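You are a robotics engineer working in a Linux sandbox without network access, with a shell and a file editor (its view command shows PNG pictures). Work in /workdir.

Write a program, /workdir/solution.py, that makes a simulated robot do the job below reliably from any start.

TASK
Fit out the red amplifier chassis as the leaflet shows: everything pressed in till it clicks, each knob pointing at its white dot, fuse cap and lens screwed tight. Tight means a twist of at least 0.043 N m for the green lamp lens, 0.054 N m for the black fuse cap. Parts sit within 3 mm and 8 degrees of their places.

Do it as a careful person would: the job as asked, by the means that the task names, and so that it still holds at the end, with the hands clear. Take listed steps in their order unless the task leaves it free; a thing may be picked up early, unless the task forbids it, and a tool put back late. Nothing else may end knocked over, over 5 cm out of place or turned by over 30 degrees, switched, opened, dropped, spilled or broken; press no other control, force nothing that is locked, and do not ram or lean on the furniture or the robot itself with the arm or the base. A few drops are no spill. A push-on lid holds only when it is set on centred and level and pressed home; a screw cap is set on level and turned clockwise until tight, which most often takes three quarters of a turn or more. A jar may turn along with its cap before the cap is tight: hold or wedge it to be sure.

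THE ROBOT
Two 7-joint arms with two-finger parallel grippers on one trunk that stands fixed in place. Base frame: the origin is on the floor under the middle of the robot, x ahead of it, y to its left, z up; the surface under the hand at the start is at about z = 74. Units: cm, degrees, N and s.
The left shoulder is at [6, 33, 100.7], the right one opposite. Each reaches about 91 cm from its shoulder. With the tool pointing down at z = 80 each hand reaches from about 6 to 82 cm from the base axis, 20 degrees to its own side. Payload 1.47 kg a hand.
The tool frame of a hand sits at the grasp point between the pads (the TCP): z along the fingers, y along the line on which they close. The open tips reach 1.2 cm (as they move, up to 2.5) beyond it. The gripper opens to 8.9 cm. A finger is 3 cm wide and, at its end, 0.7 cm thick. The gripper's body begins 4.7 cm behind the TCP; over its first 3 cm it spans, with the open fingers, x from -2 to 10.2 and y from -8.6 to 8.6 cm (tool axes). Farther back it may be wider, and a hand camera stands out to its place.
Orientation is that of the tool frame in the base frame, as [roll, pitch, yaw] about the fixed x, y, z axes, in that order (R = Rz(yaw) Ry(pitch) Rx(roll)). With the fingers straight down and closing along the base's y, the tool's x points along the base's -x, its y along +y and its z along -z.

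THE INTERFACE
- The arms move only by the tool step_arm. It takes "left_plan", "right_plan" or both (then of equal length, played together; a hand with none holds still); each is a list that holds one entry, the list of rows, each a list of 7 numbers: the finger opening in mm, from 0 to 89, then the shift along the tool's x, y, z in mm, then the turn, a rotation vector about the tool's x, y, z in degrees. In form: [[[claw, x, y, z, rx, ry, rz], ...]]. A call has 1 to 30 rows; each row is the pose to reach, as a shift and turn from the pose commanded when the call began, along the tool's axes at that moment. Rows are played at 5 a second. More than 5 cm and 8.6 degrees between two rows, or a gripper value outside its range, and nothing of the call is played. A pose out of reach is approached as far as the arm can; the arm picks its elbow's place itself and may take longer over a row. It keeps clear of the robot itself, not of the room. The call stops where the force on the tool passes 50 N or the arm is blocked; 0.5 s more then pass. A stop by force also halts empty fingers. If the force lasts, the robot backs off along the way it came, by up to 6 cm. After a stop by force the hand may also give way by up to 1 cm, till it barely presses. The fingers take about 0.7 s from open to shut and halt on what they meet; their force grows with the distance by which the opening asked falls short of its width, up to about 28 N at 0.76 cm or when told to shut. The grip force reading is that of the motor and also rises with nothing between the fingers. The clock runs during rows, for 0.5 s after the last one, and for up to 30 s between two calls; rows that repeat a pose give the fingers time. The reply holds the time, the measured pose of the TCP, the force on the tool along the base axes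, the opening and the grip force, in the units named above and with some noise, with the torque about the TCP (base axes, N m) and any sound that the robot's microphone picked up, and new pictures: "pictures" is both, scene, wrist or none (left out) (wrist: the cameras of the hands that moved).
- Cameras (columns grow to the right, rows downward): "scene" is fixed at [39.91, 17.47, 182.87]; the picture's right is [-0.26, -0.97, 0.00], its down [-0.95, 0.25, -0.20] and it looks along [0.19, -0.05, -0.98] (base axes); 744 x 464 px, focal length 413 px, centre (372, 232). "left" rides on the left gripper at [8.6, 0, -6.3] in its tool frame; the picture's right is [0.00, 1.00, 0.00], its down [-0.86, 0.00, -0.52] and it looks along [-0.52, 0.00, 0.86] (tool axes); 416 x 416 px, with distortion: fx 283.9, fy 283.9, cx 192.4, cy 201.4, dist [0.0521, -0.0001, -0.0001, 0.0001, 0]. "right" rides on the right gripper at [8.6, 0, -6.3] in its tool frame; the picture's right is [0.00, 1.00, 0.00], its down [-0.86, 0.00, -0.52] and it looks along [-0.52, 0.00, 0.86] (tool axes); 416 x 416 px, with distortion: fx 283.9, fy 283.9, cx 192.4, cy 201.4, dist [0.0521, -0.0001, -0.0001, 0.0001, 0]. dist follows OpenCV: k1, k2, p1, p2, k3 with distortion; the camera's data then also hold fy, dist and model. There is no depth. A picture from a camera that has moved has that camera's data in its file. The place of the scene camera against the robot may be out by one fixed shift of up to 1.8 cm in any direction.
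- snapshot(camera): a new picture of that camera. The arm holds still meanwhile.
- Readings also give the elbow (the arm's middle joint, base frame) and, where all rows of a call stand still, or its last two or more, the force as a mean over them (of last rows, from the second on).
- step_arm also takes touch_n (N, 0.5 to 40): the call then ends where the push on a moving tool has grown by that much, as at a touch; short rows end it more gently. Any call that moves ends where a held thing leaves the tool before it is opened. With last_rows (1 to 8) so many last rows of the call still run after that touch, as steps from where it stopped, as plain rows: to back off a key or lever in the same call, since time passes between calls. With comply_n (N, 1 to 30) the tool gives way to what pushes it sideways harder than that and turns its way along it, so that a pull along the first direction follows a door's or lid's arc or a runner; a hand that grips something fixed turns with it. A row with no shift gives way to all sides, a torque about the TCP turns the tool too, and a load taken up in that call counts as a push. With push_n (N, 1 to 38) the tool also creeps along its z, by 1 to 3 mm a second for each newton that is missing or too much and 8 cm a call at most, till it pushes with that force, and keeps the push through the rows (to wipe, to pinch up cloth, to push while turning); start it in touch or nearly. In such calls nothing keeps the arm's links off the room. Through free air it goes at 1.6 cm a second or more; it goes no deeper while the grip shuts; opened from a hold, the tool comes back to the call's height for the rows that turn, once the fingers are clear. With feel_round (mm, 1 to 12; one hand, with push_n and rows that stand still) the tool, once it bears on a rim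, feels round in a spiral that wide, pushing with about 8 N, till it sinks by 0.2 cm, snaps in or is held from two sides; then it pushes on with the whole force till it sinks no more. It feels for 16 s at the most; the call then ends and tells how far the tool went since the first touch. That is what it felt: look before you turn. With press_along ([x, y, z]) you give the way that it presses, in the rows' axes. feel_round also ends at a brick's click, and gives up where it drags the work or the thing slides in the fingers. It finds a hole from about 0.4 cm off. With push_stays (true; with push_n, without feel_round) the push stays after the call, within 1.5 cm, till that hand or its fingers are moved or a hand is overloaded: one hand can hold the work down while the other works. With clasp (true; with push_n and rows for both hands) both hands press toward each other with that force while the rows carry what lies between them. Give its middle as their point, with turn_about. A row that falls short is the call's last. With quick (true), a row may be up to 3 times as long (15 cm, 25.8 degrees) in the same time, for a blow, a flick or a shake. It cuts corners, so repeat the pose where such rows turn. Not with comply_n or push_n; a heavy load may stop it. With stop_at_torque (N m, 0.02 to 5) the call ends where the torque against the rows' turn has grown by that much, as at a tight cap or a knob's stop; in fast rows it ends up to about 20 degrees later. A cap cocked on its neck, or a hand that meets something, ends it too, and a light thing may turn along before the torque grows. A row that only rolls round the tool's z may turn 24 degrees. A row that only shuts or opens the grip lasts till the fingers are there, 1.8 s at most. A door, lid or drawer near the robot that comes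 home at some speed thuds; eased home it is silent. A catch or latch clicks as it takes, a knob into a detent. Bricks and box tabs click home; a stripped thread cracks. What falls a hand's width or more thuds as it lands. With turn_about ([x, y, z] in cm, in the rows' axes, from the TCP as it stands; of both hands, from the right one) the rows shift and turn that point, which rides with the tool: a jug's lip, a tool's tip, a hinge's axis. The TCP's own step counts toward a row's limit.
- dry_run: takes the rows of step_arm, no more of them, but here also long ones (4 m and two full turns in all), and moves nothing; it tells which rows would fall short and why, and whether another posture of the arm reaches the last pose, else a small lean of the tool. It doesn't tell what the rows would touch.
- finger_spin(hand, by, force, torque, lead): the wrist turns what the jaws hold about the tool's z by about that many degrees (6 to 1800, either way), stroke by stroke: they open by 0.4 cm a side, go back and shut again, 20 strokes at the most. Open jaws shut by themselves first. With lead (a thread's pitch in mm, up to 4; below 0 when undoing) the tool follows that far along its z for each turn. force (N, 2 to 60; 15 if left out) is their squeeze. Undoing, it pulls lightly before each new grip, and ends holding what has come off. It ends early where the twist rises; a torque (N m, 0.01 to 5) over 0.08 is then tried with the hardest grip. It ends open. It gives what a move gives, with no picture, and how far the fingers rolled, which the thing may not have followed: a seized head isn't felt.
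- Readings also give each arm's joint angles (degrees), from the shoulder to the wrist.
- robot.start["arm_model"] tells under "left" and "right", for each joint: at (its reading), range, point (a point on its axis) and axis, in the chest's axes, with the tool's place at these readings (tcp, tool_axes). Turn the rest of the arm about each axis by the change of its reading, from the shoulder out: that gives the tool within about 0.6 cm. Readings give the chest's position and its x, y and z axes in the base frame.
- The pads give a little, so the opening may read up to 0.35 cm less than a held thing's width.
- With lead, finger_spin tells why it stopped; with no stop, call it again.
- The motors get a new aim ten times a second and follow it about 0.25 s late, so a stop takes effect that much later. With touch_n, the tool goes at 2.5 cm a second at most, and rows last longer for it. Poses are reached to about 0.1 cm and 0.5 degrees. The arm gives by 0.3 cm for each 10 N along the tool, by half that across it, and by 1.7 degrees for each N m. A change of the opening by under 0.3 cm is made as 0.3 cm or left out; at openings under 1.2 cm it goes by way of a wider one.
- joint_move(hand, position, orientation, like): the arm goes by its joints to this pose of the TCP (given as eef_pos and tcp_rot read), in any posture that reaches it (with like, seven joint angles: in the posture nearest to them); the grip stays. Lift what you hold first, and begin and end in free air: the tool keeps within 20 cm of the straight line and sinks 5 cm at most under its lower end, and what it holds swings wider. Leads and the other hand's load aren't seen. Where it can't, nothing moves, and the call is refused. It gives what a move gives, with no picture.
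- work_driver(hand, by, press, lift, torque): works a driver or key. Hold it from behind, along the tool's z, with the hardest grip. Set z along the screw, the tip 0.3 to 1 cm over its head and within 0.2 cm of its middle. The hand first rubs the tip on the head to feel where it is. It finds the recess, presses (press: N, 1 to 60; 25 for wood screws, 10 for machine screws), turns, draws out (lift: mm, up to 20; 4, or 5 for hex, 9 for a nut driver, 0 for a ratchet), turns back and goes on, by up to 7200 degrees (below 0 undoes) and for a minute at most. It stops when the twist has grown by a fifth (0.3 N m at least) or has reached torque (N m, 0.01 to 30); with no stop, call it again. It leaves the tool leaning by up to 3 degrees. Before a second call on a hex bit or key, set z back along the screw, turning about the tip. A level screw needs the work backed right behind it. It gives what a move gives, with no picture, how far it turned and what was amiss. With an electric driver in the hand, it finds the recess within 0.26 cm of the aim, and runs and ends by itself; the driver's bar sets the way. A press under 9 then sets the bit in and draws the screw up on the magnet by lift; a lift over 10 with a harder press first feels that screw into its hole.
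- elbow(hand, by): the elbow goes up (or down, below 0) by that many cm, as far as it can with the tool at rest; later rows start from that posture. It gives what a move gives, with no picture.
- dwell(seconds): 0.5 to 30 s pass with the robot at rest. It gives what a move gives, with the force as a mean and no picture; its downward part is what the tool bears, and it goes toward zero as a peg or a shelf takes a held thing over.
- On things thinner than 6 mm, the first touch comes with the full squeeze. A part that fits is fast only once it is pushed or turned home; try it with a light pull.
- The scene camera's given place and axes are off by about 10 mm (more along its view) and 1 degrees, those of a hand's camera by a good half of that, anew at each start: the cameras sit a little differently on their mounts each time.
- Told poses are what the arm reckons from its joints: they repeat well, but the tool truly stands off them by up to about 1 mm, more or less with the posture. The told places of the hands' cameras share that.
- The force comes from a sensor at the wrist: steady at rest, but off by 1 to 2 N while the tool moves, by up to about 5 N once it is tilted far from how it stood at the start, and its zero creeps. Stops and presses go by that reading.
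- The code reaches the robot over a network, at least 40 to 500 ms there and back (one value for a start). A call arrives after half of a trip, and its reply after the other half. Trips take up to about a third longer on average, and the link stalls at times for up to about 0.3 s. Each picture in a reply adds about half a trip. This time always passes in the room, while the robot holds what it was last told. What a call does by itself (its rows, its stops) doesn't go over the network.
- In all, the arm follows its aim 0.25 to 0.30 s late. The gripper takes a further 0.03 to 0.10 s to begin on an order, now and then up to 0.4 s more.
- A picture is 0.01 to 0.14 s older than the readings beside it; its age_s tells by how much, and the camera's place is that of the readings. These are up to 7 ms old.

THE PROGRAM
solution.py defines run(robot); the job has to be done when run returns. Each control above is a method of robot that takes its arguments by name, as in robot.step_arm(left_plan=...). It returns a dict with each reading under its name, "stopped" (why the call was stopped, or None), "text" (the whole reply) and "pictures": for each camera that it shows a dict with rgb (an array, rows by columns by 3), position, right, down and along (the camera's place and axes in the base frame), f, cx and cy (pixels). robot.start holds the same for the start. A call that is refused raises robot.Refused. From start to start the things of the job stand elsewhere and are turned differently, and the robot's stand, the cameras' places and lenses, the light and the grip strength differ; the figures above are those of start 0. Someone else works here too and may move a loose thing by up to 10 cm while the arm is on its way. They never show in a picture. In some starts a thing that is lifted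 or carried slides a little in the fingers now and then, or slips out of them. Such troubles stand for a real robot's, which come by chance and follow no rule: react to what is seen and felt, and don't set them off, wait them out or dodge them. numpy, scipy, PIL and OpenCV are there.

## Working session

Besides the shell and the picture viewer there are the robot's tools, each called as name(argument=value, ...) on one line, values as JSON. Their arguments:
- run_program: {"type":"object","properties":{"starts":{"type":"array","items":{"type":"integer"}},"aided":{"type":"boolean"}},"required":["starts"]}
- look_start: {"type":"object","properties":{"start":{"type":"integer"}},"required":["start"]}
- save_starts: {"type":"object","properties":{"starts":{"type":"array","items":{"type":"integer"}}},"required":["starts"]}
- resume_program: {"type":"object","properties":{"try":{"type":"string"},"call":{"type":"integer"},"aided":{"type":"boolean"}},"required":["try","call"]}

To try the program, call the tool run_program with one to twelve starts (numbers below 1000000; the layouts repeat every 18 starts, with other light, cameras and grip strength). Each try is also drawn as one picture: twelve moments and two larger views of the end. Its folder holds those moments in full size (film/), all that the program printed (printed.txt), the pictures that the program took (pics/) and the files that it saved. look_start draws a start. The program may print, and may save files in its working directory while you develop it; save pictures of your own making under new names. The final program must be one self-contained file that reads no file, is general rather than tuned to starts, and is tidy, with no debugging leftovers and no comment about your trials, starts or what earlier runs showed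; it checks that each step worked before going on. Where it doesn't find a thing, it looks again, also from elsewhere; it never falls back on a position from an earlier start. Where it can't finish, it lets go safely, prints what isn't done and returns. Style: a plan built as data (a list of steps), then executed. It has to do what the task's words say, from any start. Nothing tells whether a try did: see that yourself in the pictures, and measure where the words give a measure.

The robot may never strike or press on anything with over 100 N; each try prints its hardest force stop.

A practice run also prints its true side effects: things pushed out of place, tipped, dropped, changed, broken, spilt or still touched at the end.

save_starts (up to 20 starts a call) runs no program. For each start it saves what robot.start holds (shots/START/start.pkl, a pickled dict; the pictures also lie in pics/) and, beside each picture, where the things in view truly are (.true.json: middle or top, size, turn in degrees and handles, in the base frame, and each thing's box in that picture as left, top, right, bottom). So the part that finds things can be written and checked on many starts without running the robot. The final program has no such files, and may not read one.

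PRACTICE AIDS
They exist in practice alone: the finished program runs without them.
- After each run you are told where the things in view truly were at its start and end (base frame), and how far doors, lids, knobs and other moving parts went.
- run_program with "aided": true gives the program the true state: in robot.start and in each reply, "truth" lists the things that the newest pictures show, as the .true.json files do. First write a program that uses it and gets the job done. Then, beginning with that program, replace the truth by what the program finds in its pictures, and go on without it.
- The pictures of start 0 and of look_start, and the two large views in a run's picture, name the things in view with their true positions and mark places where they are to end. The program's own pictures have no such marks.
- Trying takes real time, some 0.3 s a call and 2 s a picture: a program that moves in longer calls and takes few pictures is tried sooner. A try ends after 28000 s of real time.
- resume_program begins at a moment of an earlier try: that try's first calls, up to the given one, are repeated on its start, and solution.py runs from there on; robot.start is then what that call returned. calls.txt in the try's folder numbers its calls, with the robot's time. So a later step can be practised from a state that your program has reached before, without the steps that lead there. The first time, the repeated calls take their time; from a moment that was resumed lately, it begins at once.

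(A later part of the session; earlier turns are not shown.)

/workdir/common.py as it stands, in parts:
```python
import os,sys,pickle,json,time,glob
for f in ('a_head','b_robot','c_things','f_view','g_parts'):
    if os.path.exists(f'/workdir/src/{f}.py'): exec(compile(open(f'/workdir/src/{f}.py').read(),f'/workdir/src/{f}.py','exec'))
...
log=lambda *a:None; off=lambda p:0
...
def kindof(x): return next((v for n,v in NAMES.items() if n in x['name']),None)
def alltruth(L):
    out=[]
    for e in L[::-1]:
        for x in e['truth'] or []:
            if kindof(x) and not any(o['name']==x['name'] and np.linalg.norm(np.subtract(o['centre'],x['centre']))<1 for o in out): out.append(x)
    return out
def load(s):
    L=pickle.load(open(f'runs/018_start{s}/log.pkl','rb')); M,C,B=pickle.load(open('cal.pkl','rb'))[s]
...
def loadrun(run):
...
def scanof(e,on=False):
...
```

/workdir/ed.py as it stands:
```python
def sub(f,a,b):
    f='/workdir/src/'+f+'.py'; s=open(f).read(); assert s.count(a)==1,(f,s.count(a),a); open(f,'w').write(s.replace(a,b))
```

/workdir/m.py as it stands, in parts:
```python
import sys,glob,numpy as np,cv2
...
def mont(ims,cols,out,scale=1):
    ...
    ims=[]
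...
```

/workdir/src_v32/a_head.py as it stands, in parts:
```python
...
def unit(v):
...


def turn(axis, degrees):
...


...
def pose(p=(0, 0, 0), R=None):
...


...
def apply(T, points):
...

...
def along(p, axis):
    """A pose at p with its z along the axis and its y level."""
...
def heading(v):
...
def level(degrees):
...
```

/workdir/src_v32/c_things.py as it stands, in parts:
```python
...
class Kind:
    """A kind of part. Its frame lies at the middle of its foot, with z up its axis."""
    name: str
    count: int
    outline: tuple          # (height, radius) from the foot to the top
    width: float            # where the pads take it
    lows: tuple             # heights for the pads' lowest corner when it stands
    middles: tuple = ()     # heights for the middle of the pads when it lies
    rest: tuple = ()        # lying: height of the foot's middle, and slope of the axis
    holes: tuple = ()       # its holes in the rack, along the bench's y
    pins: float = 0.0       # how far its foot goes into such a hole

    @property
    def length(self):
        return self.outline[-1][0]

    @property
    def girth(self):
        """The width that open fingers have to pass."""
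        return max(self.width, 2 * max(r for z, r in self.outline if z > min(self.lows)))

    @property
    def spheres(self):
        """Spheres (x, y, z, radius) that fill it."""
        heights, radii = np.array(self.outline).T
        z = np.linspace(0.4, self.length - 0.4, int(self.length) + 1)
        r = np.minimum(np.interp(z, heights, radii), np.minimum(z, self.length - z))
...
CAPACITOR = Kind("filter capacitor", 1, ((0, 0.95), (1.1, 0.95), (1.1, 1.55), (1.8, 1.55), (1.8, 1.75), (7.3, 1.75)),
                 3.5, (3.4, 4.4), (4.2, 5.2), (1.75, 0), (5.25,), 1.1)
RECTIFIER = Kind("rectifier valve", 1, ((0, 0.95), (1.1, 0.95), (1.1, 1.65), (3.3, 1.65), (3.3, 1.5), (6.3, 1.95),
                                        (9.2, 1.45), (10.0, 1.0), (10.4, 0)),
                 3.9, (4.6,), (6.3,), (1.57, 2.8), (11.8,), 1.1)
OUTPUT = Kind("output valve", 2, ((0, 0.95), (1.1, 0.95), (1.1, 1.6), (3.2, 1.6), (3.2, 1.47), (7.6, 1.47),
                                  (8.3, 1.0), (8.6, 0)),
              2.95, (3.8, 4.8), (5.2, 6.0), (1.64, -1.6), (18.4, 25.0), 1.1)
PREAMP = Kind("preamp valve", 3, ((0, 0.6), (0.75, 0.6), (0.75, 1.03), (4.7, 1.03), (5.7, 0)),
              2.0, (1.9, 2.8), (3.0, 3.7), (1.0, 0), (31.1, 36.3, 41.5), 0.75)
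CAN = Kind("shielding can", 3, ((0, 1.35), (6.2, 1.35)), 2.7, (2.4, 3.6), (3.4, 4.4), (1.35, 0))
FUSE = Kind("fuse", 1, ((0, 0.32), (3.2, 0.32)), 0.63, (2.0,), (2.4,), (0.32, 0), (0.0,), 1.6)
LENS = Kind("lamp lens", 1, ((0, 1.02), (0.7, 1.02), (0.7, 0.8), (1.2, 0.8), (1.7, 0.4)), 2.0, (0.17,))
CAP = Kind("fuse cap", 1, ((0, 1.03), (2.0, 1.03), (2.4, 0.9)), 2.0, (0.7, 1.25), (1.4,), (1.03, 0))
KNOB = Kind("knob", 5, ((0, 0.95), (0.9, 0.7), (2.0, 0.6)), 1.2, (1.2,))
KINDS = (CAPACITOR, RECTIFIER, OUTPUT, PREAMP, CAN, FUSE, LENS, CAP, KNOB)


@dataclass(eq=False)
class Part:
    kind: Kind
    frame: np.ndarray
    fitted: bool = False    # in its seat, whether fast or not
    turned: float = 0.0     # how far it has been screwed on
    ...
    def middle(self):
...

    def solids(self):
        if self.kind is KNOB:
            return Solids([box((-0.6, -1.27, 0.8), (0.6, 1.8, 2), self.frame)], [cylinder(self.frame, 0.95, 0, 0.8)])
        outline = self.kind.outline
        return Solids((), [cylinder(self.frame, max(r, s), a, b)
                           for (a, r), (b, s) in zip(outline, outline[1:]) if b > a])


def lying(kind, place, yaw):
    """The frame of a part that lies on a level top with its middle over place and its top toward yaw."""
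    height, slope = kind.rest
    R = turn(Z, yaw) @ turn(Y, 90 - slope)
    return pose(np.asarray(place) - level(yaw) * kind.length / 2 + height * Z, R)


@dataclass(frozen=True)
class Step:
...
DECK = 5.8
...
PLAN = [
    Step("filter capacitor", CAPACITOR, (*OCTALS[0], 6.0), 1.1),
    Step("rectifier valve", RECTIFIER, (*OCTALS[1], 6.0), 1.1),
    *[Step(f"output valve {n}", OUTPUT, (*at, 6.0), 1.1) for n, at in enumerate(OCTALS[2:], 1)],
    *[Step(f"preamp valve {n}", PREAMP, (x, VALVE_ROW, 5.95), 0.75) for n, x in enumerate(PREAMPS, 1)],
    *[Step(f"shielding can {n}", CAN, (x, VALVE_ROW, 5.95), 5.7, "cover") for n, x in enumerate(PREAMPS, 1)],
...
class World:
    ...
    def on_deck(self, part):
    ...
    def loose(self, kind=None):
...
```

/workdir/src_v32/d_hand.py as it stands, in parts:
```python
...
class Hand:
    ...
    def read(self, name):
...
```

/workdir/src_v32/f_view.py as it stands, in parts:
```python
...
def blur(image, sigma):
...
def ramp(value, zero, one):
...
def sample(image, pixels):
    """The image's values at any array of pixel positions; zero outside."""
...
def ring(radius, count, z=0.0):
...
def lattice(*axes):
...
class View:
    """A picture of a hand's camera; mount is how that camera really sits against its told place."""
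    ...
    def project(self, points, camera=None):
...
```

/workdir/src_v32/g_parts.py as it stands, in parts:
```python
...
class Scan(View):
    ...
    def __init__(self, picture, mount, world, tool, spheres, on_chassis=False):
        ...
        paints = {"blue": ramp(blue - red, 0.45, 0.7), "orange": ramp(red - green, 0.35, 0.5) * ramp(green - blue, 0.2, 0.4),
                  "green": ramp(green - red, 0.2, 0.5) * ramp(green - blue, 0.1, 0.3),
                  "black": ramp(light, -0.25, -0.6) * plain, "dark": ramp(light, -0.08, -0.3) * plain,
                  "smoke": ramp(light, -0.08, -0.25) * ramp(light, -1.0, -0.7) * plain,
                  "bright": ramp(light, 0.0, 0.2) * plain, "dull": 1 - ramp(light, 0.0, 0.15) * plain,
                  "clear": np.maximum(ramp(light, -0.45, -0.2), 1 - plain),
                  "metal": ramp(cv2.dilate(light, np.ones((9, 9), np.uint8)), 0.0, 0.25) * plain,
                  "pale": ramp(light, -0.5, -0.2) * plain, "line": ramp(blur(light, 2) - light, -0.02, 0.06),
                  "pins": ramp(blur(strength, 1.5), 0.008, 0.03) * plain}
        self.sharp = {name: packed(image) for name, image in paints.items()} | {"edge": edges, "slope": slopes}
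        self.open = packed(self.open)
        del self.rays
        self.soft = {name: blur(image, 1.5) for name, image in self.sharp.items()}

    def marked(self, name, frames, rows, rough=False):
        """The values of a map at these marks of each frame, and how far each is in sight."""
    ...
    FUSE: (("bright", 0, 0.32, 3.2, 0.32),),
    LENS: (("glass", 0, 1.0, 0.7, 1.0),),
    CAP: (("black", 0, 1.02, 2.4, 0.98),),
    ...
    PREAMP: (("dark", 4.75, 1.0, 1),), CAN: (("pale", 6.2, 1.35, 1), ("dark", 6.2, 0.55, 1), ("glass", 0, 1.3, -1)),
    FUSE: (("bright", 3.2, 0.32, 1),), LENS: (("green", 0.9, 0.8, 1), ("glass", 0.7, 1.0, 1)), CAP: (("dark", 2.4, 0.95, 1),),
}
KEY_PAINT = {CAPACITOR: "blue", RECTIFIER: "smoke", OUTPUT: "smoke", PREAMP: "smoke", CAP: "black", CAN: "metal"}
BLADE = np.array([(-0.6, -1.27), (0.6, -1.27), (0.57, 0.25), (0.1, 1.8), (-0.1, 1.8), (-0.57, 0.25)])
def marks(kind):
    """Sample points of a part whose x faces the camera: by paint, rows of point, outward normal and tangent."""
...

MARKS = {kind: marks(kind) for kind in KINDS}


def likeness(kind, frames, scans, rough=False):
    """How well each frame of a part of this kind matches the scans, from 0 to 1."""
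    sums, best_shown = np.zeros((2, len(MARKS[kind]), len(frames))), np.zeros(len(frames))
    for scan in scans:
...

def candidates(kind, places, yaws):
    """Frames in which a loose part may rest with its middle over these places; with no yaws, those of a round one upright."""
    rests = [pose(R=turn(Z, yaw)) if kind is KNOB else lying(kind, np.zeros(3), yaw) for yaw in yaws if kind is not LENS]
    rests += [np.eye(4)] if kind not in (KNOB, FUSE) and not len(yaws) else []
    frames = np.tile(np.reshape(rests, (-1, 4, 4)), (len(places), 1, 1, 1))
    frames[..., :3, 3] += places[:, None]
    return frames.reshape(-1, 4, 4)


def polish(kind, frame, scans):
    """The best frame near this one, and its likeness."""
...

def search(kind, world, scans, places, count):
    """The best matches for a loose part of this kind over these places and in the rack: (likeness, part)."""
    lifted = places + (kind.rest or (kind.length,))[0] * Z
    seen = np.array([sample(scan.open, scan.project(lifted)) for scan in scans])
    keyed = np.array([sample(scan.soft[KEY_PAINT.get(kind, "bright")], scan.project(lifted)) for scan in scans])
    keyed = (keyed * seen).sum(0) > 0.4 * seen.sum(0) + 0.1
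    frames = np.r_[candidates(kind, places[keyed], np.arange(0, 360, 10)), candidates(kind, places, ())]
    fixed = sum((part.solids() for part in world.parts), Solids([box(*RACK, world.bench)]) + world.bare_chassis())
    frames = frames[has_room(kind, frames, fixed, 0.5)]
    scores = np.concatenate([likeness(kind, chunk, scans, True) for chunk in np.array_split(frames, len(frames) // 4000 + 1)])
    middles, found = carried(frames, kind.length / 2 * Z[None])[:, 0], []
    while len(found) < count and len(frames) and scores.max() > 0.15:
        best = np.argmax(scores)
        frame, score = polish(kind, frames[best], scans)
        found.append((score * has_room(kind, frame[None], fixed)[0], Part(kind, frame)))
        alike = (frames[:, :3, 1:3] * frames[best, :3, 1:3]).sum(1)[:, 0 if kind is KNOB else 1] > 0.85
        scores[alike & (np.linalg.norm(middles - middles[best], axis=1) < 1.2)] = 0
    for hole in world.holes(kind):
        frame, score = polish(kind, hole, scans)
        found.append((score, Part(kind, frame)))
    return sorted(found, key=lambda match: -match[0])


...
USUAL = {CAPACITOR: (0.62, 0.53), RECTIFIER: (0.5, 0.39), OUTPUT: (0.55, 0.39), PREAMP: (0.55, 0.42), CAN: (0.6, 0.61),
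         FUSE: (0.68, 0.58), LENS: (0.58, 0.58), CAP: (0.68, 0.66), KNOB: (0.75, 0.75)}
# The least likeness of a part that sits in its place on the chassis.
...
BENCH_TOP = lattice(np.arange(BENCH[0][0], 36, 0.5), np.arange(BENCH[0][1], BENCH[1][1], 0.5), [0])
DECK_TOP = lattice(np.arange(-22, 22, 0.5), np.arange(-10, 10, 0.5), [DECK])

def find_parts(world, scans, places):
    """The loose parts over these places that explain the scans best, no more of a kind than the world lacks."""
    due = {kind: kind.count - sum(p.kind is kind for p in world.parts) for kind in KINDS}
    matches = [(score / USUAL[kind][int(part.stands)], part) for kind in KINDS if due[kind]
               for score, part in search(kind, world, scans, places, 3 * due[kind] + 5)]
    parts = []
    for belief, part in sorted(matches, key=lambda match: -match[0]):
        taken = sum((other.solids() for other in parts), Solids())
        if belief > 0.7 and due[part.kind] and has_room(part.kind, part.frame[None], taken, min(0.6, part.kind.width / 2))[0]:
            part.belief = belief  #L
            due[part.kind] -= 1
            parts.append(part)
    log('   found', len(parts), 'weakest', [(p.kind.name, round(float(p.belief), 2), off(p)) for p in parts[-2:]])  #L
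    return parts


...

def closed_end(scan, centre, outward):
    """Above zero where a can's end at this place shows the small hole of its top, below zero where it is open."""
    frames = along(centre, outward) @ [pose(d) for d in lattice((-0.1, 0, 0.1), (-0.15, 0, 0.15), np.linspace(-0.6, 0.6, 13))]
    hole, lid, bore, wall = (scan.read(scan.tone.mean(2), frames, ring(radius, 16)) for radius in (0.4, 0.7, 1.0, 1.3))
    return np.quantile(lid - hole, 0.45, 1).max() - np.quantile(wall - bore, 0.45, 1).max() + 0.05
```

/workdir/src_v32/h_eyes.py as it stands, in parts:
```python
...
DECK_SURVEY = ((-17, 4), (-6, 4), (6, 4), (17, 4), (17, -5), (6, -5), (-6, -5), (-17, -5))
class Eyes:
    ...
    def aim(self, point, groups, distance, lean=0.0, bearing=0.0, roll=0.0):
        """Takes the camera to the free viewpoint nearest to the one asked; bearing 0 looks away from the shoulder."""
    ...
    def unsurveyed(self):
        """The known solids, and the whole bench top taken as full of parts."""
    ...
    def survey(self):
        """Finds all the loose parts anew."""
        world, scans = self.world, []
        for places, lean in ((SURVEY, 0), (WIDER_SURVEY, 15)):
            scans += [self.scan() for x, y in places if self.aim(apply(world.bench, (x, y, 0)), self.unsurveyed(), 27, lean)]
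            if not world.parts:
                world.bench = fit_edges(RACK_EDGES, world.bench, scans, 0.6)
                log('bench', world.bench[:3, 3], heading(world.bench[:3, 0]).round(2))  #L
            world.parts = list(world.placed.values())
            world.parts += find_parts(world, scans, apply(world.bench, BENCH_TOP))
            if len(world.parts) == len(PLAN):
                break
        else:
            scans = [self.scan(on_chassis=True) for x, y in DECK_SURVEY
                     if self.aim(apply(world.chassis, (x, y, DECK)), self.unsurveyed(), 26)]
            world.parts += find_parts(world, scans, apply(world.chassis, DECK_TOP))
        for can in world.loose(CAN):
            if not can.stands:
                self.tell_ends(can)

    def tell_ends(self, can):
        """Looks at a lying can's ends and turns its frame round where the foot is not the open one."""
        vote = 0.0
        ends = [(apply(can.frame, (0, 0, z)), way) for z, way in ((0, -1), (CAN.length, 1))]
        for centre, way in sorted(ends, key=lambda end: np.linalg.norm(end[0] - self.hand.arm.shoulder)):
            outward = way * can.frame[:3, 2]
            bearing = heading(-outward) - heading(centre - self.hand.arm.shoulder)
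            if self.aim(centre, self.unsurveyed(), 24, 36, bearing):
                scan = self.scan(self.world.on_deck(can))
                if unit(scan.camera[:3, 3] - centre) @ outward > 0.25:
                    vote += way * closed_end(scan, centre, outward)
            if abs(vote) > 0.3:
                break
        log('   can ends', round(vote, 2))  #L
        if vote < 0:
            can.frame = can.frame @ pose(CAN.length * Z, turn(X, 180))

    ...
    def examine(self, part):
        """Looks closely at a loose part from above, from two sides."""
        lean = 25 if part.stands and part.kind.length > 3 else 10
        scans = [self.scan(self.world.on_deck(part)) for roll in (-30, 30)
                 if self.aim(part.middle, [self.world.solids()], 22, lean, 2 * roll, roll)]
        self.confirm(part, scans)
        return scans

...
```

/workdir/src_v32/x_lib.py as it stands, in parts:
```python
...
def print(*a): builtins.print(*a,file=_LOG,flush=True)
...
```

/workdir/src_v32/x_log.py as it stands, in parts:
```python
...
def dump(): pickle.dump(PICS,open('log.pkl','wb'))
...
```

```bash
cd /workdir && cat > p1.py <<'E'
from ed import sub
# things
sub('c_things','''    rest: tuple = ()        # lying: height of the foot's middle, and slope of the axis
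''','''    rests: tuple = ()       # how it may lie: height of the foot's middle, slope of the axis, roll about that
''')
sub('c_things','(1.75, 0), (5.25,)','((1.75, 0, 0),), (5.25,)')
sub('c_things','(1.57, 2.8), (11.8,)','((1.57, 2.8, 0),), (11.8,)')
sub('c_things','(1.64, -1.6), (18.4','((1.64, -1.6, 0),), (18.4')
sub('c_things','(1.0, 0), (31.1','((1.0, 0, 0),), (31.1')
sub('c_things','(3.4, 4.4), (1.35, 0))','(3.4, 4.4), ((1.35, 0, 0),))')
sub('c_things','(0.32, 0), (0.0,)','((0.32, 0, 0),), (0.0,)')
sub('c_things','(1.7, 0.4)), 2.0, (0.17,))','(1.7, 0.4)),\n            2.0, (0.17,), (0.35,), ((1.55, -52, 0),))')
sub('c_things','(1.4,), (1.03, 0))','(1.4,), ((1.03, 0, 0),))')
sub('c_things','''(2.0, 0.6)), 1.2, (1.2,))
''','''(2.0, 0.6)), 1.2, (1.2,), (1.55,),
            ((1.22, -20, 0), (1.22, -20, 180), (0.86, 17, 90), (0.82, 25, 65), (0.82, 25, 115)))
''')
sub('c_things','''KNOB)


@dataclass(eq=False)
class Part''','''KNOB)
UPRIGHT, HEADLONG = (0, 90, 0), (KNOB.length, -90, 0)


def resting(kind, rest, place=(0, 0, 0), yaw=0.0):
    """The frame of a part in this rest on a level top, with its middle over place and its top toward yaw."""
    height, slope, roll = rest
    R = turn(Z, yaw) @ turn(Y, 90 - slope) @ turn(Z, roll)
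    return pose(place - R[:, 2] * (1, 1, 0) * kind.length / 2 + height * Z, R)


@dataclass(eq=False)
class Part''')
sub('c_things','''    def solids(self):
        if self.kind is KNOB:''','''    @property
    def rest(self):
        """The way of lying that is nearest to its pose."""
        return max(self.kind.rests, key=lambda rest: resting(self.kind, rest)[2, :3] @ self.frame[2, :3])

    def solids(self):
        if self.kind is KNOB:''')
sub('c_things','''def lying(kind, place, yaw):
    """The frame of a part that lies on a level top with its middle over place and its top toward yaw."""
    height, slope = kind.rest
    R = turn(Z, yaw) @ turn(Y, 90 - slope)
    return pose(np.asarray(place) - level(yaw) * kind.length / 2 + height * Z, R)


''','')
# perception
sub('g_parts','''                  "pins": ramp(blur(strength, 1.5), 0.008, 0.03) * plain}''','''                  "pins": ramp(blur(strength, 1.5), 0.008, 0.03) * plain,
                  "cream": (np.maximum(ramp(red - blue, 0.06, 0.18), ramp(light, 0.15, 0.3)) * ramp(light, -0.9, -0.6)
                            * ramp(red - green, 0.22, 0.14) * ramp(green - red, 0.2, 0.1))}''')
sub('g_parts','''MARKS = {kind: marks(kind) for kind in KINDS}


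def likeness(kind, frames, scans, rough=False):
    """How well each frame of a part of this kind matches the scans, from 0 to 1."""
''','''def knob_hull():
    """Points all over a knob, with their outward normals."""
    rows = [np.r_[radius * level(a) + z * Z, unit(level(a) + flare * Z)] for a in range(0, 360, 20)
            for z, radius, flare in ((0.05, 0.93, -0.8), (0.35, 0.95, 0), (0.75, 0.9, 0.2), (1.05, 0.78, 0.6))]
    rows += [np.r_[point, -Z] for point in ring(0.7, 8)]
    for point, way in MARKS[KNOB]["edge"].reshape(-1, 3, 3)[:, ::2]:
        out = np.cross(way, Z)
        rows += [np.r_[point - 0.38 * Z, out], np.r_[point, unit(out + Z)], np.r_[point - 0.1 * out, Z]]
        if np.hypot(*point[:2]) > 1.1:
            rows += [np.r_[point - 0.75 * Z, unit(out - Z)], np.r_[point - 0.1 * out - 0.75 * Z, -Z]]
    return np.array(rows, np.float32)


MARKS = {kind: marks(kind) for kind in KINDS}
KNOB_HULL = knob_hull()


def outline_likeness(frames, scans, rough):
    """How well the outline of a knob in each frame parts its colour from the rest."""
    (points, normals), sums = np.split(KNOB_HULL, 2, 1), np.zeros((2, len(frames)))
    for scan in scans:
        some = np.flatnonzero(sample(scan.open, scan.project(frames[:, :3, 3])) > 0.5)
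        if len(some):
            F = frames[some].astype(np.float32)
            facing = (unit(scan.camera[:3, 3] - F[:, :3, 3])[:, None] @ F[:, :3, :3])[:, 0]
            (inner, shown), (outer, free) = (scan.marked("cream", F, points + d * normals, rough) for d in (-0.15, 0.2))
            weights = ramp(np.abs(facing @ normals.T), 0.45, 0.15) * shown * free
            sums[:, some] += (weights * (inner - outer)).sum(1), weights.sum(1)
    return sums[0] / (sums[1] + 3)


def likeness(kind, frames, scans, rough=False):
    """How well each frame of a part of this kind matches the scans, from 0 to 1."""
    if kind is KNOB and (frames[:, 2, 2] < 0.8).all():
        return outline_likeness(frames, scans, rough)
''')
sub('g_parts','''def candidates(kind, places, yaws):
    """Frames in which a loose part may rest with its middle over these places; with no yaws, those of a round one upright."""
    rests = [pose(R=turn(Z, yaw)) if kind is KNOB else lying(kind, np.zeros(3), yaw) for yaw in yaws if kind is not LENS]
    rests += [np.eye(4)] if kind not in (KNOB, FUSE) and not len(yaws) else []
    frames = np.tile(np.reshape(rests, (-1, 4, 4)), (len(places), 1, 1, 1))
''','''def candidates(kind, rest, places, yaws):
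    """The frames of a part in this rest with its middle over these places."""
    frames = np.tile([resting(kind, rest, yaw=yaw) for yaw in yaws], (len(places), 1, 1, 1))
''')
sub('g_parts','''def search(kind, world, scans, places, count):
    """The best matches for a loose part of this kind over these places and in the rack: (likeness, part)."""
    lifted = places + (kind.rest or (kind.length,))[0] * Z
    seen = np.array([sample(scan.open, scan.project(lifted)) for scan in scans])
    keyed = np.array([sample(scan.soft[KEY_PAINT.get(kind, "bright")], scan.project(lifted)) for scan in scans])
    keyed = (keyed * seen).sum(0) > 0.4 * seen.sum(0) + 0.1
    frames = np.r_[candidates(kind, places[keyed], np.arange(0, 360, 10)), candidates(kind, places, ())]
''','''def search(kind, world, scans, places, count, tumbled):
    """The best matches for a loose part of this kind over these places and in the rack: (likeness, part)."""
    if kind is KNOB:
        paint, height, rests = ("cream", 0.9, [*kind.rests, HEADLONG]) if tumbled else ("bright", kind.length, [UPRIGHT])
    else:
        paint, height, rests = KEY_PAINT[kind], min(kind.rests[0][0], kind.width / 2), kind.rests
    pixels = [scan.project(places + height * Z) for scan in scans]
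    seen, keyed = np.moveaxis([(sample(scan.open, at), sample(scan.soft[paint], at)) for scan, at in zip(scans, pixels)], 1, 0)
    keyed = (keyed * seen).sum(0) > (0.7 if paint == "cream" else 0.4) * seen.sum(0) + 0.1
    frames = [candidates(kind, rest, places[keyed], range(0, 360, 10)) for rest in rests]
    frames = np.concatenate(frames + ([] if kind in (KNOB, FUSE) else [candidates(kind, UPRIGHT, places, [0])]))
''')
sub('g_parts','''        alike = (frames[:, :3, 1:3] * frames[best, :3, 1:3]).sum(1)[:, 0 if kind is KNOB else 1] > 0.85
''','''        alike = (frames[:, :3, 1:3] * frames[best, :3, 1:3]).sum(1)[:, 0 if kind is KNOB else 1:].min(1) > 0.85
''')
sub('g_parts','''KEY_PAINT = {CAPACITOR: "blue", RECTIFIER: "smoke", OUTPUT: "smoke", PREAMP: "smoke", CAP: "black", CAN: "metal"}''',
'''KEY_PAINT = {CAPACITOR: "blue", RECTIFIER: "smoke", OUTPUT: "smoke", PREAMP: "smoke", CAN: "metal", FUSE: "bright",
             LENS: "green", CAP: "black"}''')
sub('g_parts','KNOB: (0.75, 0.75)}','KNOB: (0.65, 0.75)}')
sub('g_parts','''def find_parts(world, scans, places):
    """The loose parts over these places that explain the scans best, no more of a kind than the world lacks."""
    due = {kind: kind.count - sum(p.kind is kind for p in world.parts) for kind in KINDS}
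    matches = [(score / USUAL[kind][int(part.stands)], part) for kind in KINDS if due[kind]
               for score, part in search(kind, world, scans, places, 3 * due[kind] + 5)]
''','''def find_parts(world, scans, places, tumbled=False):
    """The loose parts over these places that explain the scans best, no more of a kind than the world lacks;
    with tumbled, the knobs that do not stand."""
    due = {kind: kind.count - sum(p.kind is kind for p in world.parts) for kind in ([KNOB] if tumbled else KINDS)}
    matches = [(score / USUAL[kind][int(part.stands)], part) for kind in due if due[kind]
               for score, part in search(kind, world, scans, places, 3 * due[kind] + 5, tumbled)]
''')
sub('g_parts','''    LENS: (("glass", 0, 1.0, 0.7, 1.0),),''','''    LENS: (("glass", 0, 1.0, 0.7, 1.0),),''')
sub('g_parts','''LENS: (("green", 0.9, 0.8, 1), ("glass", 0.7, 1.0, 1)), CAP: (("dark", 2.4, 0.95, 1),),''','''CAP: (("dark", 2.4, 0.95, 1),),
    LENS: (("green", 0.9, 0.8, 1), ("glass", 0.7, 1.0, 1), ("green", 0, 0.6, -1), ("glass", 0, 1.0, -1)),''')
sub('g_parts','''def closed_end(scan, centre, outward):
    """Above zero where a can's end at this place shows the small hole of its top, below zero where it is open."""
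    frames = along(centre, outward) @ [pose(d) for d in lattice((-0.1, 0, 0.1), (-0.15, 0, 0.15), np.linspace(-0.6, 0.6, 13))]
    hole, lid, bore, wall = (scan.read(scan.tone.mean(2), frames, ring(radius, 16)) for radius in (0.4, 0.7, 1.0, 1.3))
    return np.quantile(lid - hole, 0.45, 1).max() - np.quantile(wall - bore, 0.45, 1).max() + 0.05
''','''def closed_end(kind, scan, centre, outward):
    """Above zero where the end of a can or cap at this place is its top, below zero where it is the open one."""
    frames = along(centre, outward) @ [pose(d) for d in lattice((-0.1, 0, 0.1), (-0.15, 0, 0.15), np.linspace(-0.6, 0.6, 13))]
    light = scan.tone.mean(2) if kind is CAN else np.minimum(scan.tone.mean(2), -1.0)

    def hollow(inner, outer):
        inside, around = (scan.read(light, frames, ring(radius, 16)) for radius in (inner, outer))
        return np.quantile(around - inside, 0.45, 1).max()

    return hollow(0.4, 0.7) - hollow(1.0, 1.3) + 0.05 if kind is CAN else 0.4 - hollow(0.35, 0.85)
''')
sub('h_eyes','''        else:
            scans = [self.scan(on_chassis=True) for x, y in DECK_SURVEY
                     if self.aim(apply(world.chassis, (x, y, DECK)), self.unsurveyed(), 26)]
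            world.parts += find_parts(world, scans, apply(world.chassis, DECK_TOP))
        for can in world.loose(CAN):
            if not can.stands:
                self.tell_ends(can)

    def tell_ends(self, can):
        """Looks at a lying can's ends and turns its frame round where the foot is not the open one."""
        vote = 0.0
        ends = [(apply(can.frame, (0, 0, z)), way) for z, way in ((0, -1), (CAN.length, 1))]
        for centre, way in sorted(ends, key=lambda end: np.linalg.norm(end[0] - self.hand.arm.shoulder)):
            outward = way * can.frame[:3, 2]
''','''        world.parts += find_parts(world, scans, apply(world.bench, BENCH_TOP), tumbled=True)
        if len(world.parts) < len(PLAN):
            scans = [self.scan(on_chassis=True) for x, y in DECK_SURVEY
                     if self.aim(apply(world.chassis, (x, y, DECK)), self.unsurveyed(), 26)]
            for tumbled in (False, True):
                world.parts += find_parts(world, scans, apply(world.chassis, DECK_TOP), tumbled)
        for part in world.loose(CAN) + world.loose(CAP):
            if not part.stands:
                self.tell_ends(part)

    def tell_ends(self, part):
        """Looks at the ends of a lying can or cap and turns its frame round where the foot is not the open one."""
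        vote = 0.0
        ends = [(apply(part.frame, (0, 0, z)), way) for z, way in ((0, -1), (part.kind.length, 1))]
        for centre, way in sorted(ends, key=lambda end: np.linalg.norm(end[0] - self.hand.arm.shoulder)):
            outward = way * part.frame[:3, 2]
''')
sub('h_eyes','self.scan(self.world.on_deck(can))','self.scan(self.world.on_deck(part))')
sub('h_eyes','closed_end(scan,','closed_end(part.kind, scan,')
sub('h_eyes',"log('   can ends', round(vote, 2))","log('   ends', part.kind.name, round(vote, 2), f'#{len(PICS) - 1}')")
sub('h_eyes','can.frame = can.frame @ pose(CAN.length * Z, turn(X, 180))','part.frame = part.frame @ pose(part.kind.length * Z, turn(X, 180))')
E
python3 p1.py && cat > w13.py <<'E'
from common import *
for run in ('031_start72','031_start77','031_start86','031_start75'):
    L=loadrun(run); S=[scanof(e) for e in L[-15:]]; W=S[0][1]; S=[s for s,_ in S]; W.parts=[]; T=alltruth(L[-15:])
    for tumbled in (False,True):
        t=time.time(); new=find_parts(W,S,apply(W.bench,BENCH_TOP),tumbled); W.parts+=new; print(run,tumbled,len(new),round(time.time()-t,1))
        for p in new:
            if p.kind in (KNOB,LENS,CAP):
                c=p.middle+(0.28*p.frame[:3,1] if p.kind is KNOB else 0); x=min([x for x in T if kindof(x) is p.kind],key=lambda x:np.linalg.norm(c-x['centre']),default=None)
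                print('   ',p.kind.name,round(p.belief,2),c,round(np.degrees(np.arccos(p.frame[2,2]))),heading(p.frame[:3,2]).round(),x and (c-x['centre'],x['tilt']))
E
python3 w13.py
```

```text
031_start72 False 14 9.2
    fuse cap 1.05 [62.43 30.02 75.06] 90 -27.0 None
    lamp lens 0.92 [62.41 24.96 74.91] 142 49.0 None
    knob 0.9 [46.86 -1.25 75.03] 0 0.0 (array([-0.04,  0.05,  0.03]), 0)
031_start72 True 4 1.5
    knob 1.04 [74.9  46.5  74.91] 110 11.0 (array([-0.1 ,  0.1 ,  0.01]), 114)
    knob 1.03 [62.41 46.34 74.91] 110 178.0 (array([-0.09,  0.14,  0.11]), 110)
    knob 1.0 [63.6  41.68 75.45] 73 139.0 (array([0.  , 0.08, 0.05]), 73)
    knob 0.97 [63.87 35.93 75.45] 73 -22.0 (array([-0.13,  0.13,  0.05]), 73)
031_start77 False 15 9.2
    fuse cap 1.1 [ 45.96 -15.64  75.09] 90 -139.0 None/workdir/w13.py:9: RuntimeWarning: invalid value encountered in arccos
  print('   ',p.kind.name,round(p.belief,2),c,round(np.degrees(np.arccos(p.frame[2,2]))),heading(p.frame[:3,2]).round(),x and (c-x['centre'],x['tilt']))
Traceback (most recent call last):
  File "/workdir/w13.py", line 9, in <module>
    print('   ',p.kind.name,round(p.belief,2),c,round(np.degrees(np.arccos(p.frame[2,2]))),heading(p.frame[:3,2]).round(),x and (c-x['centre'],x['tilt']))
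                                                ~~~~~^^^^^^^^^^^^^^^^^^^^^^^^^^^^^^^^^^^^^
ValueError: cannot convert float NaN to integer
```

```bash
cd /workdir && sed -i 's/np.arccos(p.frame\[2,2\])/np.arccos(np.clip(p.frame[2,2],-1,1))/' w13.py && python3 w13.py | tail -n +9; cat > w14.py <<'E'
from common import *
L=loadrun('031_start72'); S=[scanof(e)[0] for e in L[-15:]]; fl=L[-1]['world'][0][2,3]
for slope in (-30,-38,-45,-52,-60,-70,-90,90):
    out=[]
    for h in (1.3,1.45,1.6,1.75) if slope<90 else (0,):
        f,s=polish(LENS,resting(LENS,(h,slope,0),np.array([62.41,24.96,fl]),49),S); f,s=polish(LENS,f,S); out.append(round(float(s),2))
    print(slope,out,heading(f[:3,2]).round())
# cap ends
c=np.array([62.43,30.02,75.06])
for i in range(len(L)):
    e=L[i]
    if i<39: continue
    v=View(dict(e['pic'],rgb=cv2.imdecode(e['png'],1)),e['mount']); p=v.project(c[None])[0]
    if not(30<p[0]<386 and 30<p[1]<255 and np.linalg.norm(c-v.camera[:3,3])<40): continue
    s=scanof(e)[0]
    for way in (-1,1):
        o=way*level(-27); ce=c+1.2*o; d=unit(s.camera[:3,3]-ce)@o
        if d>0.2: print(i,way,round(d,2),round(closed_end(CAP,s,ce,o),2))
E
python3 w14.py
```

```text
    knob 0.97 [63.87 35.93 75.45] 73 -22.0 (array([-0.13,  0.13,  0.05]), 73)
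031_start77 False 15 9.8
    fuse cap 1.1 [ 45.96 -15.64  75.09] 90 -139.0 None
    knob 1.03 [71.23 42.58 75.06] 0 0.0 (array([-0.17, -0.02,  0.06]), 0)
    lamp lens 1.0 [ 55.19 -13.13  74.91] 0 0.0 None
    knob 0.91 [58.69 32.   75.06] 0 0.0 (array([-0.11, -0.  ,  0.06]), 0)
031_start77 True 3 1.5
    knob 1.04 [59.75 37.97 75.53] 65 -76.0 (array([-0.05,  0.17,  0.13]), 65)
    knob 0.96 [60.33 27.74 74.94] 110 -147.0 (array([ 0.03,  3.04, -0.06]), 180)
    knob 0.84 [60.21 24.69 75.06] 180 -133.0 (array([-0.09, -0.01,  0.06]), 180)
031_start86 False 14 7.9
    knob 1.02 [61.68 42.42 74.97] 0 0.0 (array([-0.12, -0.08, -0.03]), 0)
    fuse cap 1.0 [ 47.12 -13.77  75.17] 0 0.0 None
    lamp lens 1.0 [55.9  -8.98 74.85] 142 -81.0 None
    knob 0.9 [43.72 20.59 74.97] 0 0.0 (array([-0.08, -0.11, -0.03]), 0)
031_start86 True 3 1.4
    knob 1.09 [ 45.51 -17.93  74.84] 110 -124.0 (array([ 0.01,  0.17, -0.06]), 114)
    knob 0.98 [61.52 39.91 74.84] 110 -76.0 (array([-0.28, -2.59, -0.16]), 0)
    knob 0.98 [ 50.36 -12.57  74.84] 110 0.0 (array([-0.14,  0.03,  0.04]), 110)
031_start75 False 15 9.8
    knob 0.99 [66.68 38.36 75.09] 0 0.0 (array([ 0.08, -0.04,  0.09]), 0)
    knob 0.98 [52.71 24.83 75.09] 0 0.0 (array([ 0.11, -0.07,  0.09]), 0)
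    knob 0.83 [47.73  8.07 75.09] 0 0.0 (array([0.03, 0.07, 0.09]), 0)
    fuse cap 0.76 [61.74 33.85 75.29] 0 0.0 None
031_start75 True 2 1.4
    knob 1.01 [65.48 35.28 74.97] 110 -146.0 (array([-1.12, -3.12, -0.03]), 0)
    knob 1.0 [64.38 44.83 74.97] 110 144.0 (array([0.18, 0.03, 0.17]), 110)
-30 [0.6, 0.59, 0.56, 0.54] 75.0
-38 [0.58, 0.61, 0.58, 0.54] 80.0
-45 [0.61, 0.63, 0.59, 0.54] 82.0
-52 [0.59, 0.6, 0.56, 0.5] 63.0
-60 [0.56, 0.55, 0.54, 0.49] 45.0
-70 [0.5, 0.49, 0.51, 0.5] 53.0
-90 [0.44, 0.43, 0.42, 0.43] 85.0
90 [0.46] 0.0
73 -1 0.27 -0.98
77 -1 0.33 -1.1
```

```bash
cd /workdir && python3 - <<'E'
from ed import sub
sub('c_things','((1.55, -52, 0),)','((1.45, -45, 0),)')
sub('g_parts','''    spin = 0 if kind is not KNOB and frame[2, 2] > 0.8 else 20 / max(kind.length, 4)''','''    spin = 5 if kind is KNOB else 0 if frame[2, 2] > 0.8 else 20 / kind.length''')
E
cat > w15.py <<'E'
from common import *
ims=[]
for run in ('031_start72','031_start77','031_start86','031_start75'):
    L=loadrun(run); S=[scanof(e) for e in L[-15:]]; W=S[0][1]; S=[s for s,_ in S]; W.parts=[]
    for kind in (LENS,CAP):
        r=search(kind,W,S,apply(W.bench,BENCH_TOP),8,False)
        print(run,kind.name,[(round(float(s),2),p.middle[:2].round(1).tolist(),round(float(p.frame[2,2]),1),round(heading(p.frame[:3,2]))) for s,p in r[:4]])
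        c=r[0][1].middle; n=0
        for e in L[-15:]:
            im=cv2.imdecode(e['png'],1); v=View(dict(e['pic'],rgb=im),e['mount']); p=v.project(c[None])[0]; d=np.linalg.norm(c-v.camera[:3,3])
            if 30<p[0]<386 and 30<p[1]<255 and d<36 and n<4:
                n+=1; ims.append(cv2.resize(cv2.getRectSubPix(im,(50,50),tuple(p)),None,fx=3,fy=3,interpolation=cv2.INTER_CUBIC))
        ims+=[np.zeros((150,150,3),np.uint8)]*(4-n)
mont(ims,8,'/workdir/pics/m.png',1)
E
python3 w15.py
```

```text
031_start72 lamp lens [(0.51, [62.6, 25.0], -0.7, 41), (0.46, [62.3, 24.9], 1.0, 0), (0.46, [62.1, 25.1], -0.7, 114), (0.43, [62.6, 24.4], -0.7, -29)]
031_start72 fuse cap [(0.71, [62.4, 30.0], 0.0, -27), (0.7, [62.4, 30.0], 0.0, 154), (0.43, [63.4, 14.9], 0.0, -93), (0.42, [63.4, 15.0], 0.0, 88)]
031_start77 lamp lens [(0.58, [55.2, -13.1], 1.0, 0), (0.52, [55.1, -13.5], -0.7, -77), (0.52, [54.9, -13.4], -0.7, -110), (0.5, [54.8, -13.1], -0.7, -141)]
031_start77 fuse cap [(0.75, [46.0, -15.6], 0.0, -139), (0.73, [46.0, -15.6], 0.0, 41), (0.39, [50.5, 39.7], 0.0, -100), (0.38, [50.4, 40.5], 1.0, 0)]
031_start86 lamp lens [(0.59, [56.0, -9.1], -0.7, -76), (0.57, [55.7, -9.0], -0.7, -101), (0.52, [56.2, -9.0], -0.7, -54), (0.4, [56.4, -8.3], -0.7, 20)]
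031_start86 fuse cap [(0.66, [47.1, -13.8], 1.0, 0), (0.44, [41.5, 44.1], 0.0, 116), (0.41, [47.1, -13.5], 0.0, -108), (0.39, [41.4, 44.2], 0.0, -62)]
031_start75 lamp lens [(0.44, [56.7, 48.2], -0.7, 154), (0.4, [56.8, 48.2], 1.0, 0), (0.36, [57.7, 48.0], -0.7, 7), (0.34, [56.7, 48.4], -0.7, 86)]
031_start75 fuse cap [(0.5, [61.7, 33.8], 1.0, 0), (0.44, [49.0, 48.1], 0.0, 135), (0.41, [49.0, 48.1], 0.0, -45), (0.36, [61.7, 34.2], 0.0, -72)]
```

View /workdir/pics/m.png

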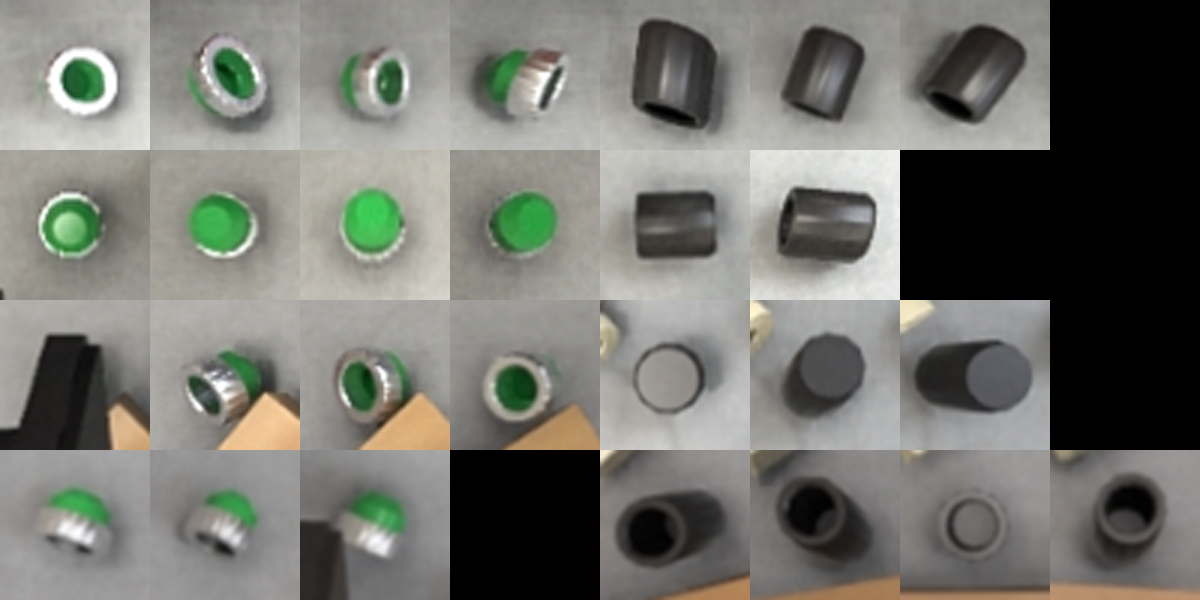

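```bash
cd /workdir && cat > w16.py <<'E'
from common import *
import re
# lens samples: loose upright, seated; tumbled
if not os.path.exists('lens.pkl'):
    out=[]
    for d in sorted(glob.glob('runs/030*')+glob.glob('runs/028*')+glob.glob('runs/026*')):
        if not os.path.exists(d+'/log.pkl'): continue
        L=pickle.load(open(d+'/log.pkl','rb')); loose=[];seated=[]
        if 'world' not in L[-1]: continue
        first=next(((i,f) for i,e in enumerate(L) if e['world'] for k,f,ft in e['world'][2] if k==6),None)
        if not first: continue
        i0,f=first
        def sees(e,c,dm):
            v=View(dict(e['pic'],rgb=cv2.imdecode(e['png'],1)),e['mount']); p=v.project(c[None])[0]
            return 20<p[0]<396 and 20<p[1]<300 and np.linalg.norm(c-v.camera[:3,3])<dm
        out.append((d,'loose',f,[e for e in L[11:i0] if e['world'] and sees(e,f[:3,3],45)]))
        s=[(e,f) for e in L if e['world'] for k,f,ft in e['world'][2] if k==6 and ft]
        if s: out.append((d,'seated',s[0][1],[s[0][0]]))
    pickle.dump(out,open('lens.pkl','wb'))
D=pickle.load(open('lens.pkl','rb'))
for run,c in (('031_start72',(62.4,25,74)),('031_start86',(56,-9,74)),('031_start75',(56.7,48.2,74))):
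    L=loadrun(run); D.append((run,'tumbled',pose((*c[:2],L[-1]['world'][0][2,3])),L[-15:]))
se=[];lo=[];wr=[]
for d,tag,f,E in D:
    if not E: continue
    S=[scanof(e,tag=='seated')[0] for e in E]
    if tag=='seated':
        se.append(polish(LENS,f,S)[1]); continue
    r=[]
    for rest in (UPRIGHT,*LENS.rests):
        F=candidates(LENS,rest,f[:3,3]+lattice((-.5,0,.5),(-.5,0,.5),[0]),range(0,360,10)); g,s=polish(LENS,F[np.argmax(likeness(LENS,F,S,True))],S); r.append((round(float(s),2),round(heading(g[:3,2]))))
    if tag=='loose': lo.append(r[0][0]); wr.append(max(r[1:])[0])
    else: print(d,r)
print('seated',np.array(se)); print('loose ',np.array(lo)); print('wrong ',np.array(wr))
E
python3 - <<'E'
from ed import sub
sub('c_things','((1.45, -45, 0),)','((1.45, -45, 0), (1.02, 0, 0))')
E
python3 w16.py; python3 - <<'E'
from ed import sub
sub('g_parts','''    LENS: (("glass", 0, 1.0, 0.7, 1.0),),''','''    LENS: (("grey", 0, 1.0, 0.7, 1.0), ("green", 0.75, 0.8, 1.5, 0.62)),''')
sub('g_parts','''("green", 0, 0.6, -1), ("glass", 0, 1.0, -1)),''','''("grey", 0, 1.05, -1), ("glass", 0, 0.6, -1)),''')
sub('g_parts','''        self.sharp = {name''','''        paints["grey"] = 1 - paints["green"]
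        self.sharp = {name''')
E
python3 w16.py
```

```text
031_start72 [(0.46, 0), (0.63, 66), (0.46, 90)]
031_start86 [(0.39, 0), (0.58, -98), (0.43, -95)]
031_start75 [(0.4, 0), (0.44, 156), (0.46, -69)]
seated [0.67 0.67 0.65 0.66 0.65 0.65 0.7  0.67 0.66 0.68 0.66 0.67 0.68 0.66 0.7 ]
loose  [0.59 0.57 0.57 0.6  0.6  0.61 0.57 0.58 0.58 0.59 0.56 0.59 0.57 0.62 0.58 0.58 0.6  0.57 0.61 0.61]
wrong  [0.61 0.53 0.54 0.54 0.55 0.51 0.52 0.5  0.57 0.5  0.52 0.63 0.53 0.59 0.49 0.59 0.49 0.57 0.51 0.59]
031_start72 [(0.46, 0), (0.56, 65), (0.43, -86)]
031_start86 [(0.4, 0), (0.51, -86), (0.4, 74)]
031_start75 [(0.4, 0), (0.43, 1), (0.54, -11)]
seated [0.59 0.59 0.58 0.6  0.57 0.59 0.69 0.61 0.6  0.66 0.6  0.66 0.66 0.58 0.69]
loose  [0.58 0.55 0.56 0.59 0.56 0.57 0.56 0.54 0.55 0.54 0.53 0.58 0.54 0.57 0.54 0.56 0.55 0.53 0.56 0.56]
wrong  [0.41 0.35 0.35 0.37 0.38 0.39 0.37 0.36 0.35 0.36 0.35 0.4  0.37 0.39 0.36 0.35 0.36 0.37 0.38 0.4 ]
```

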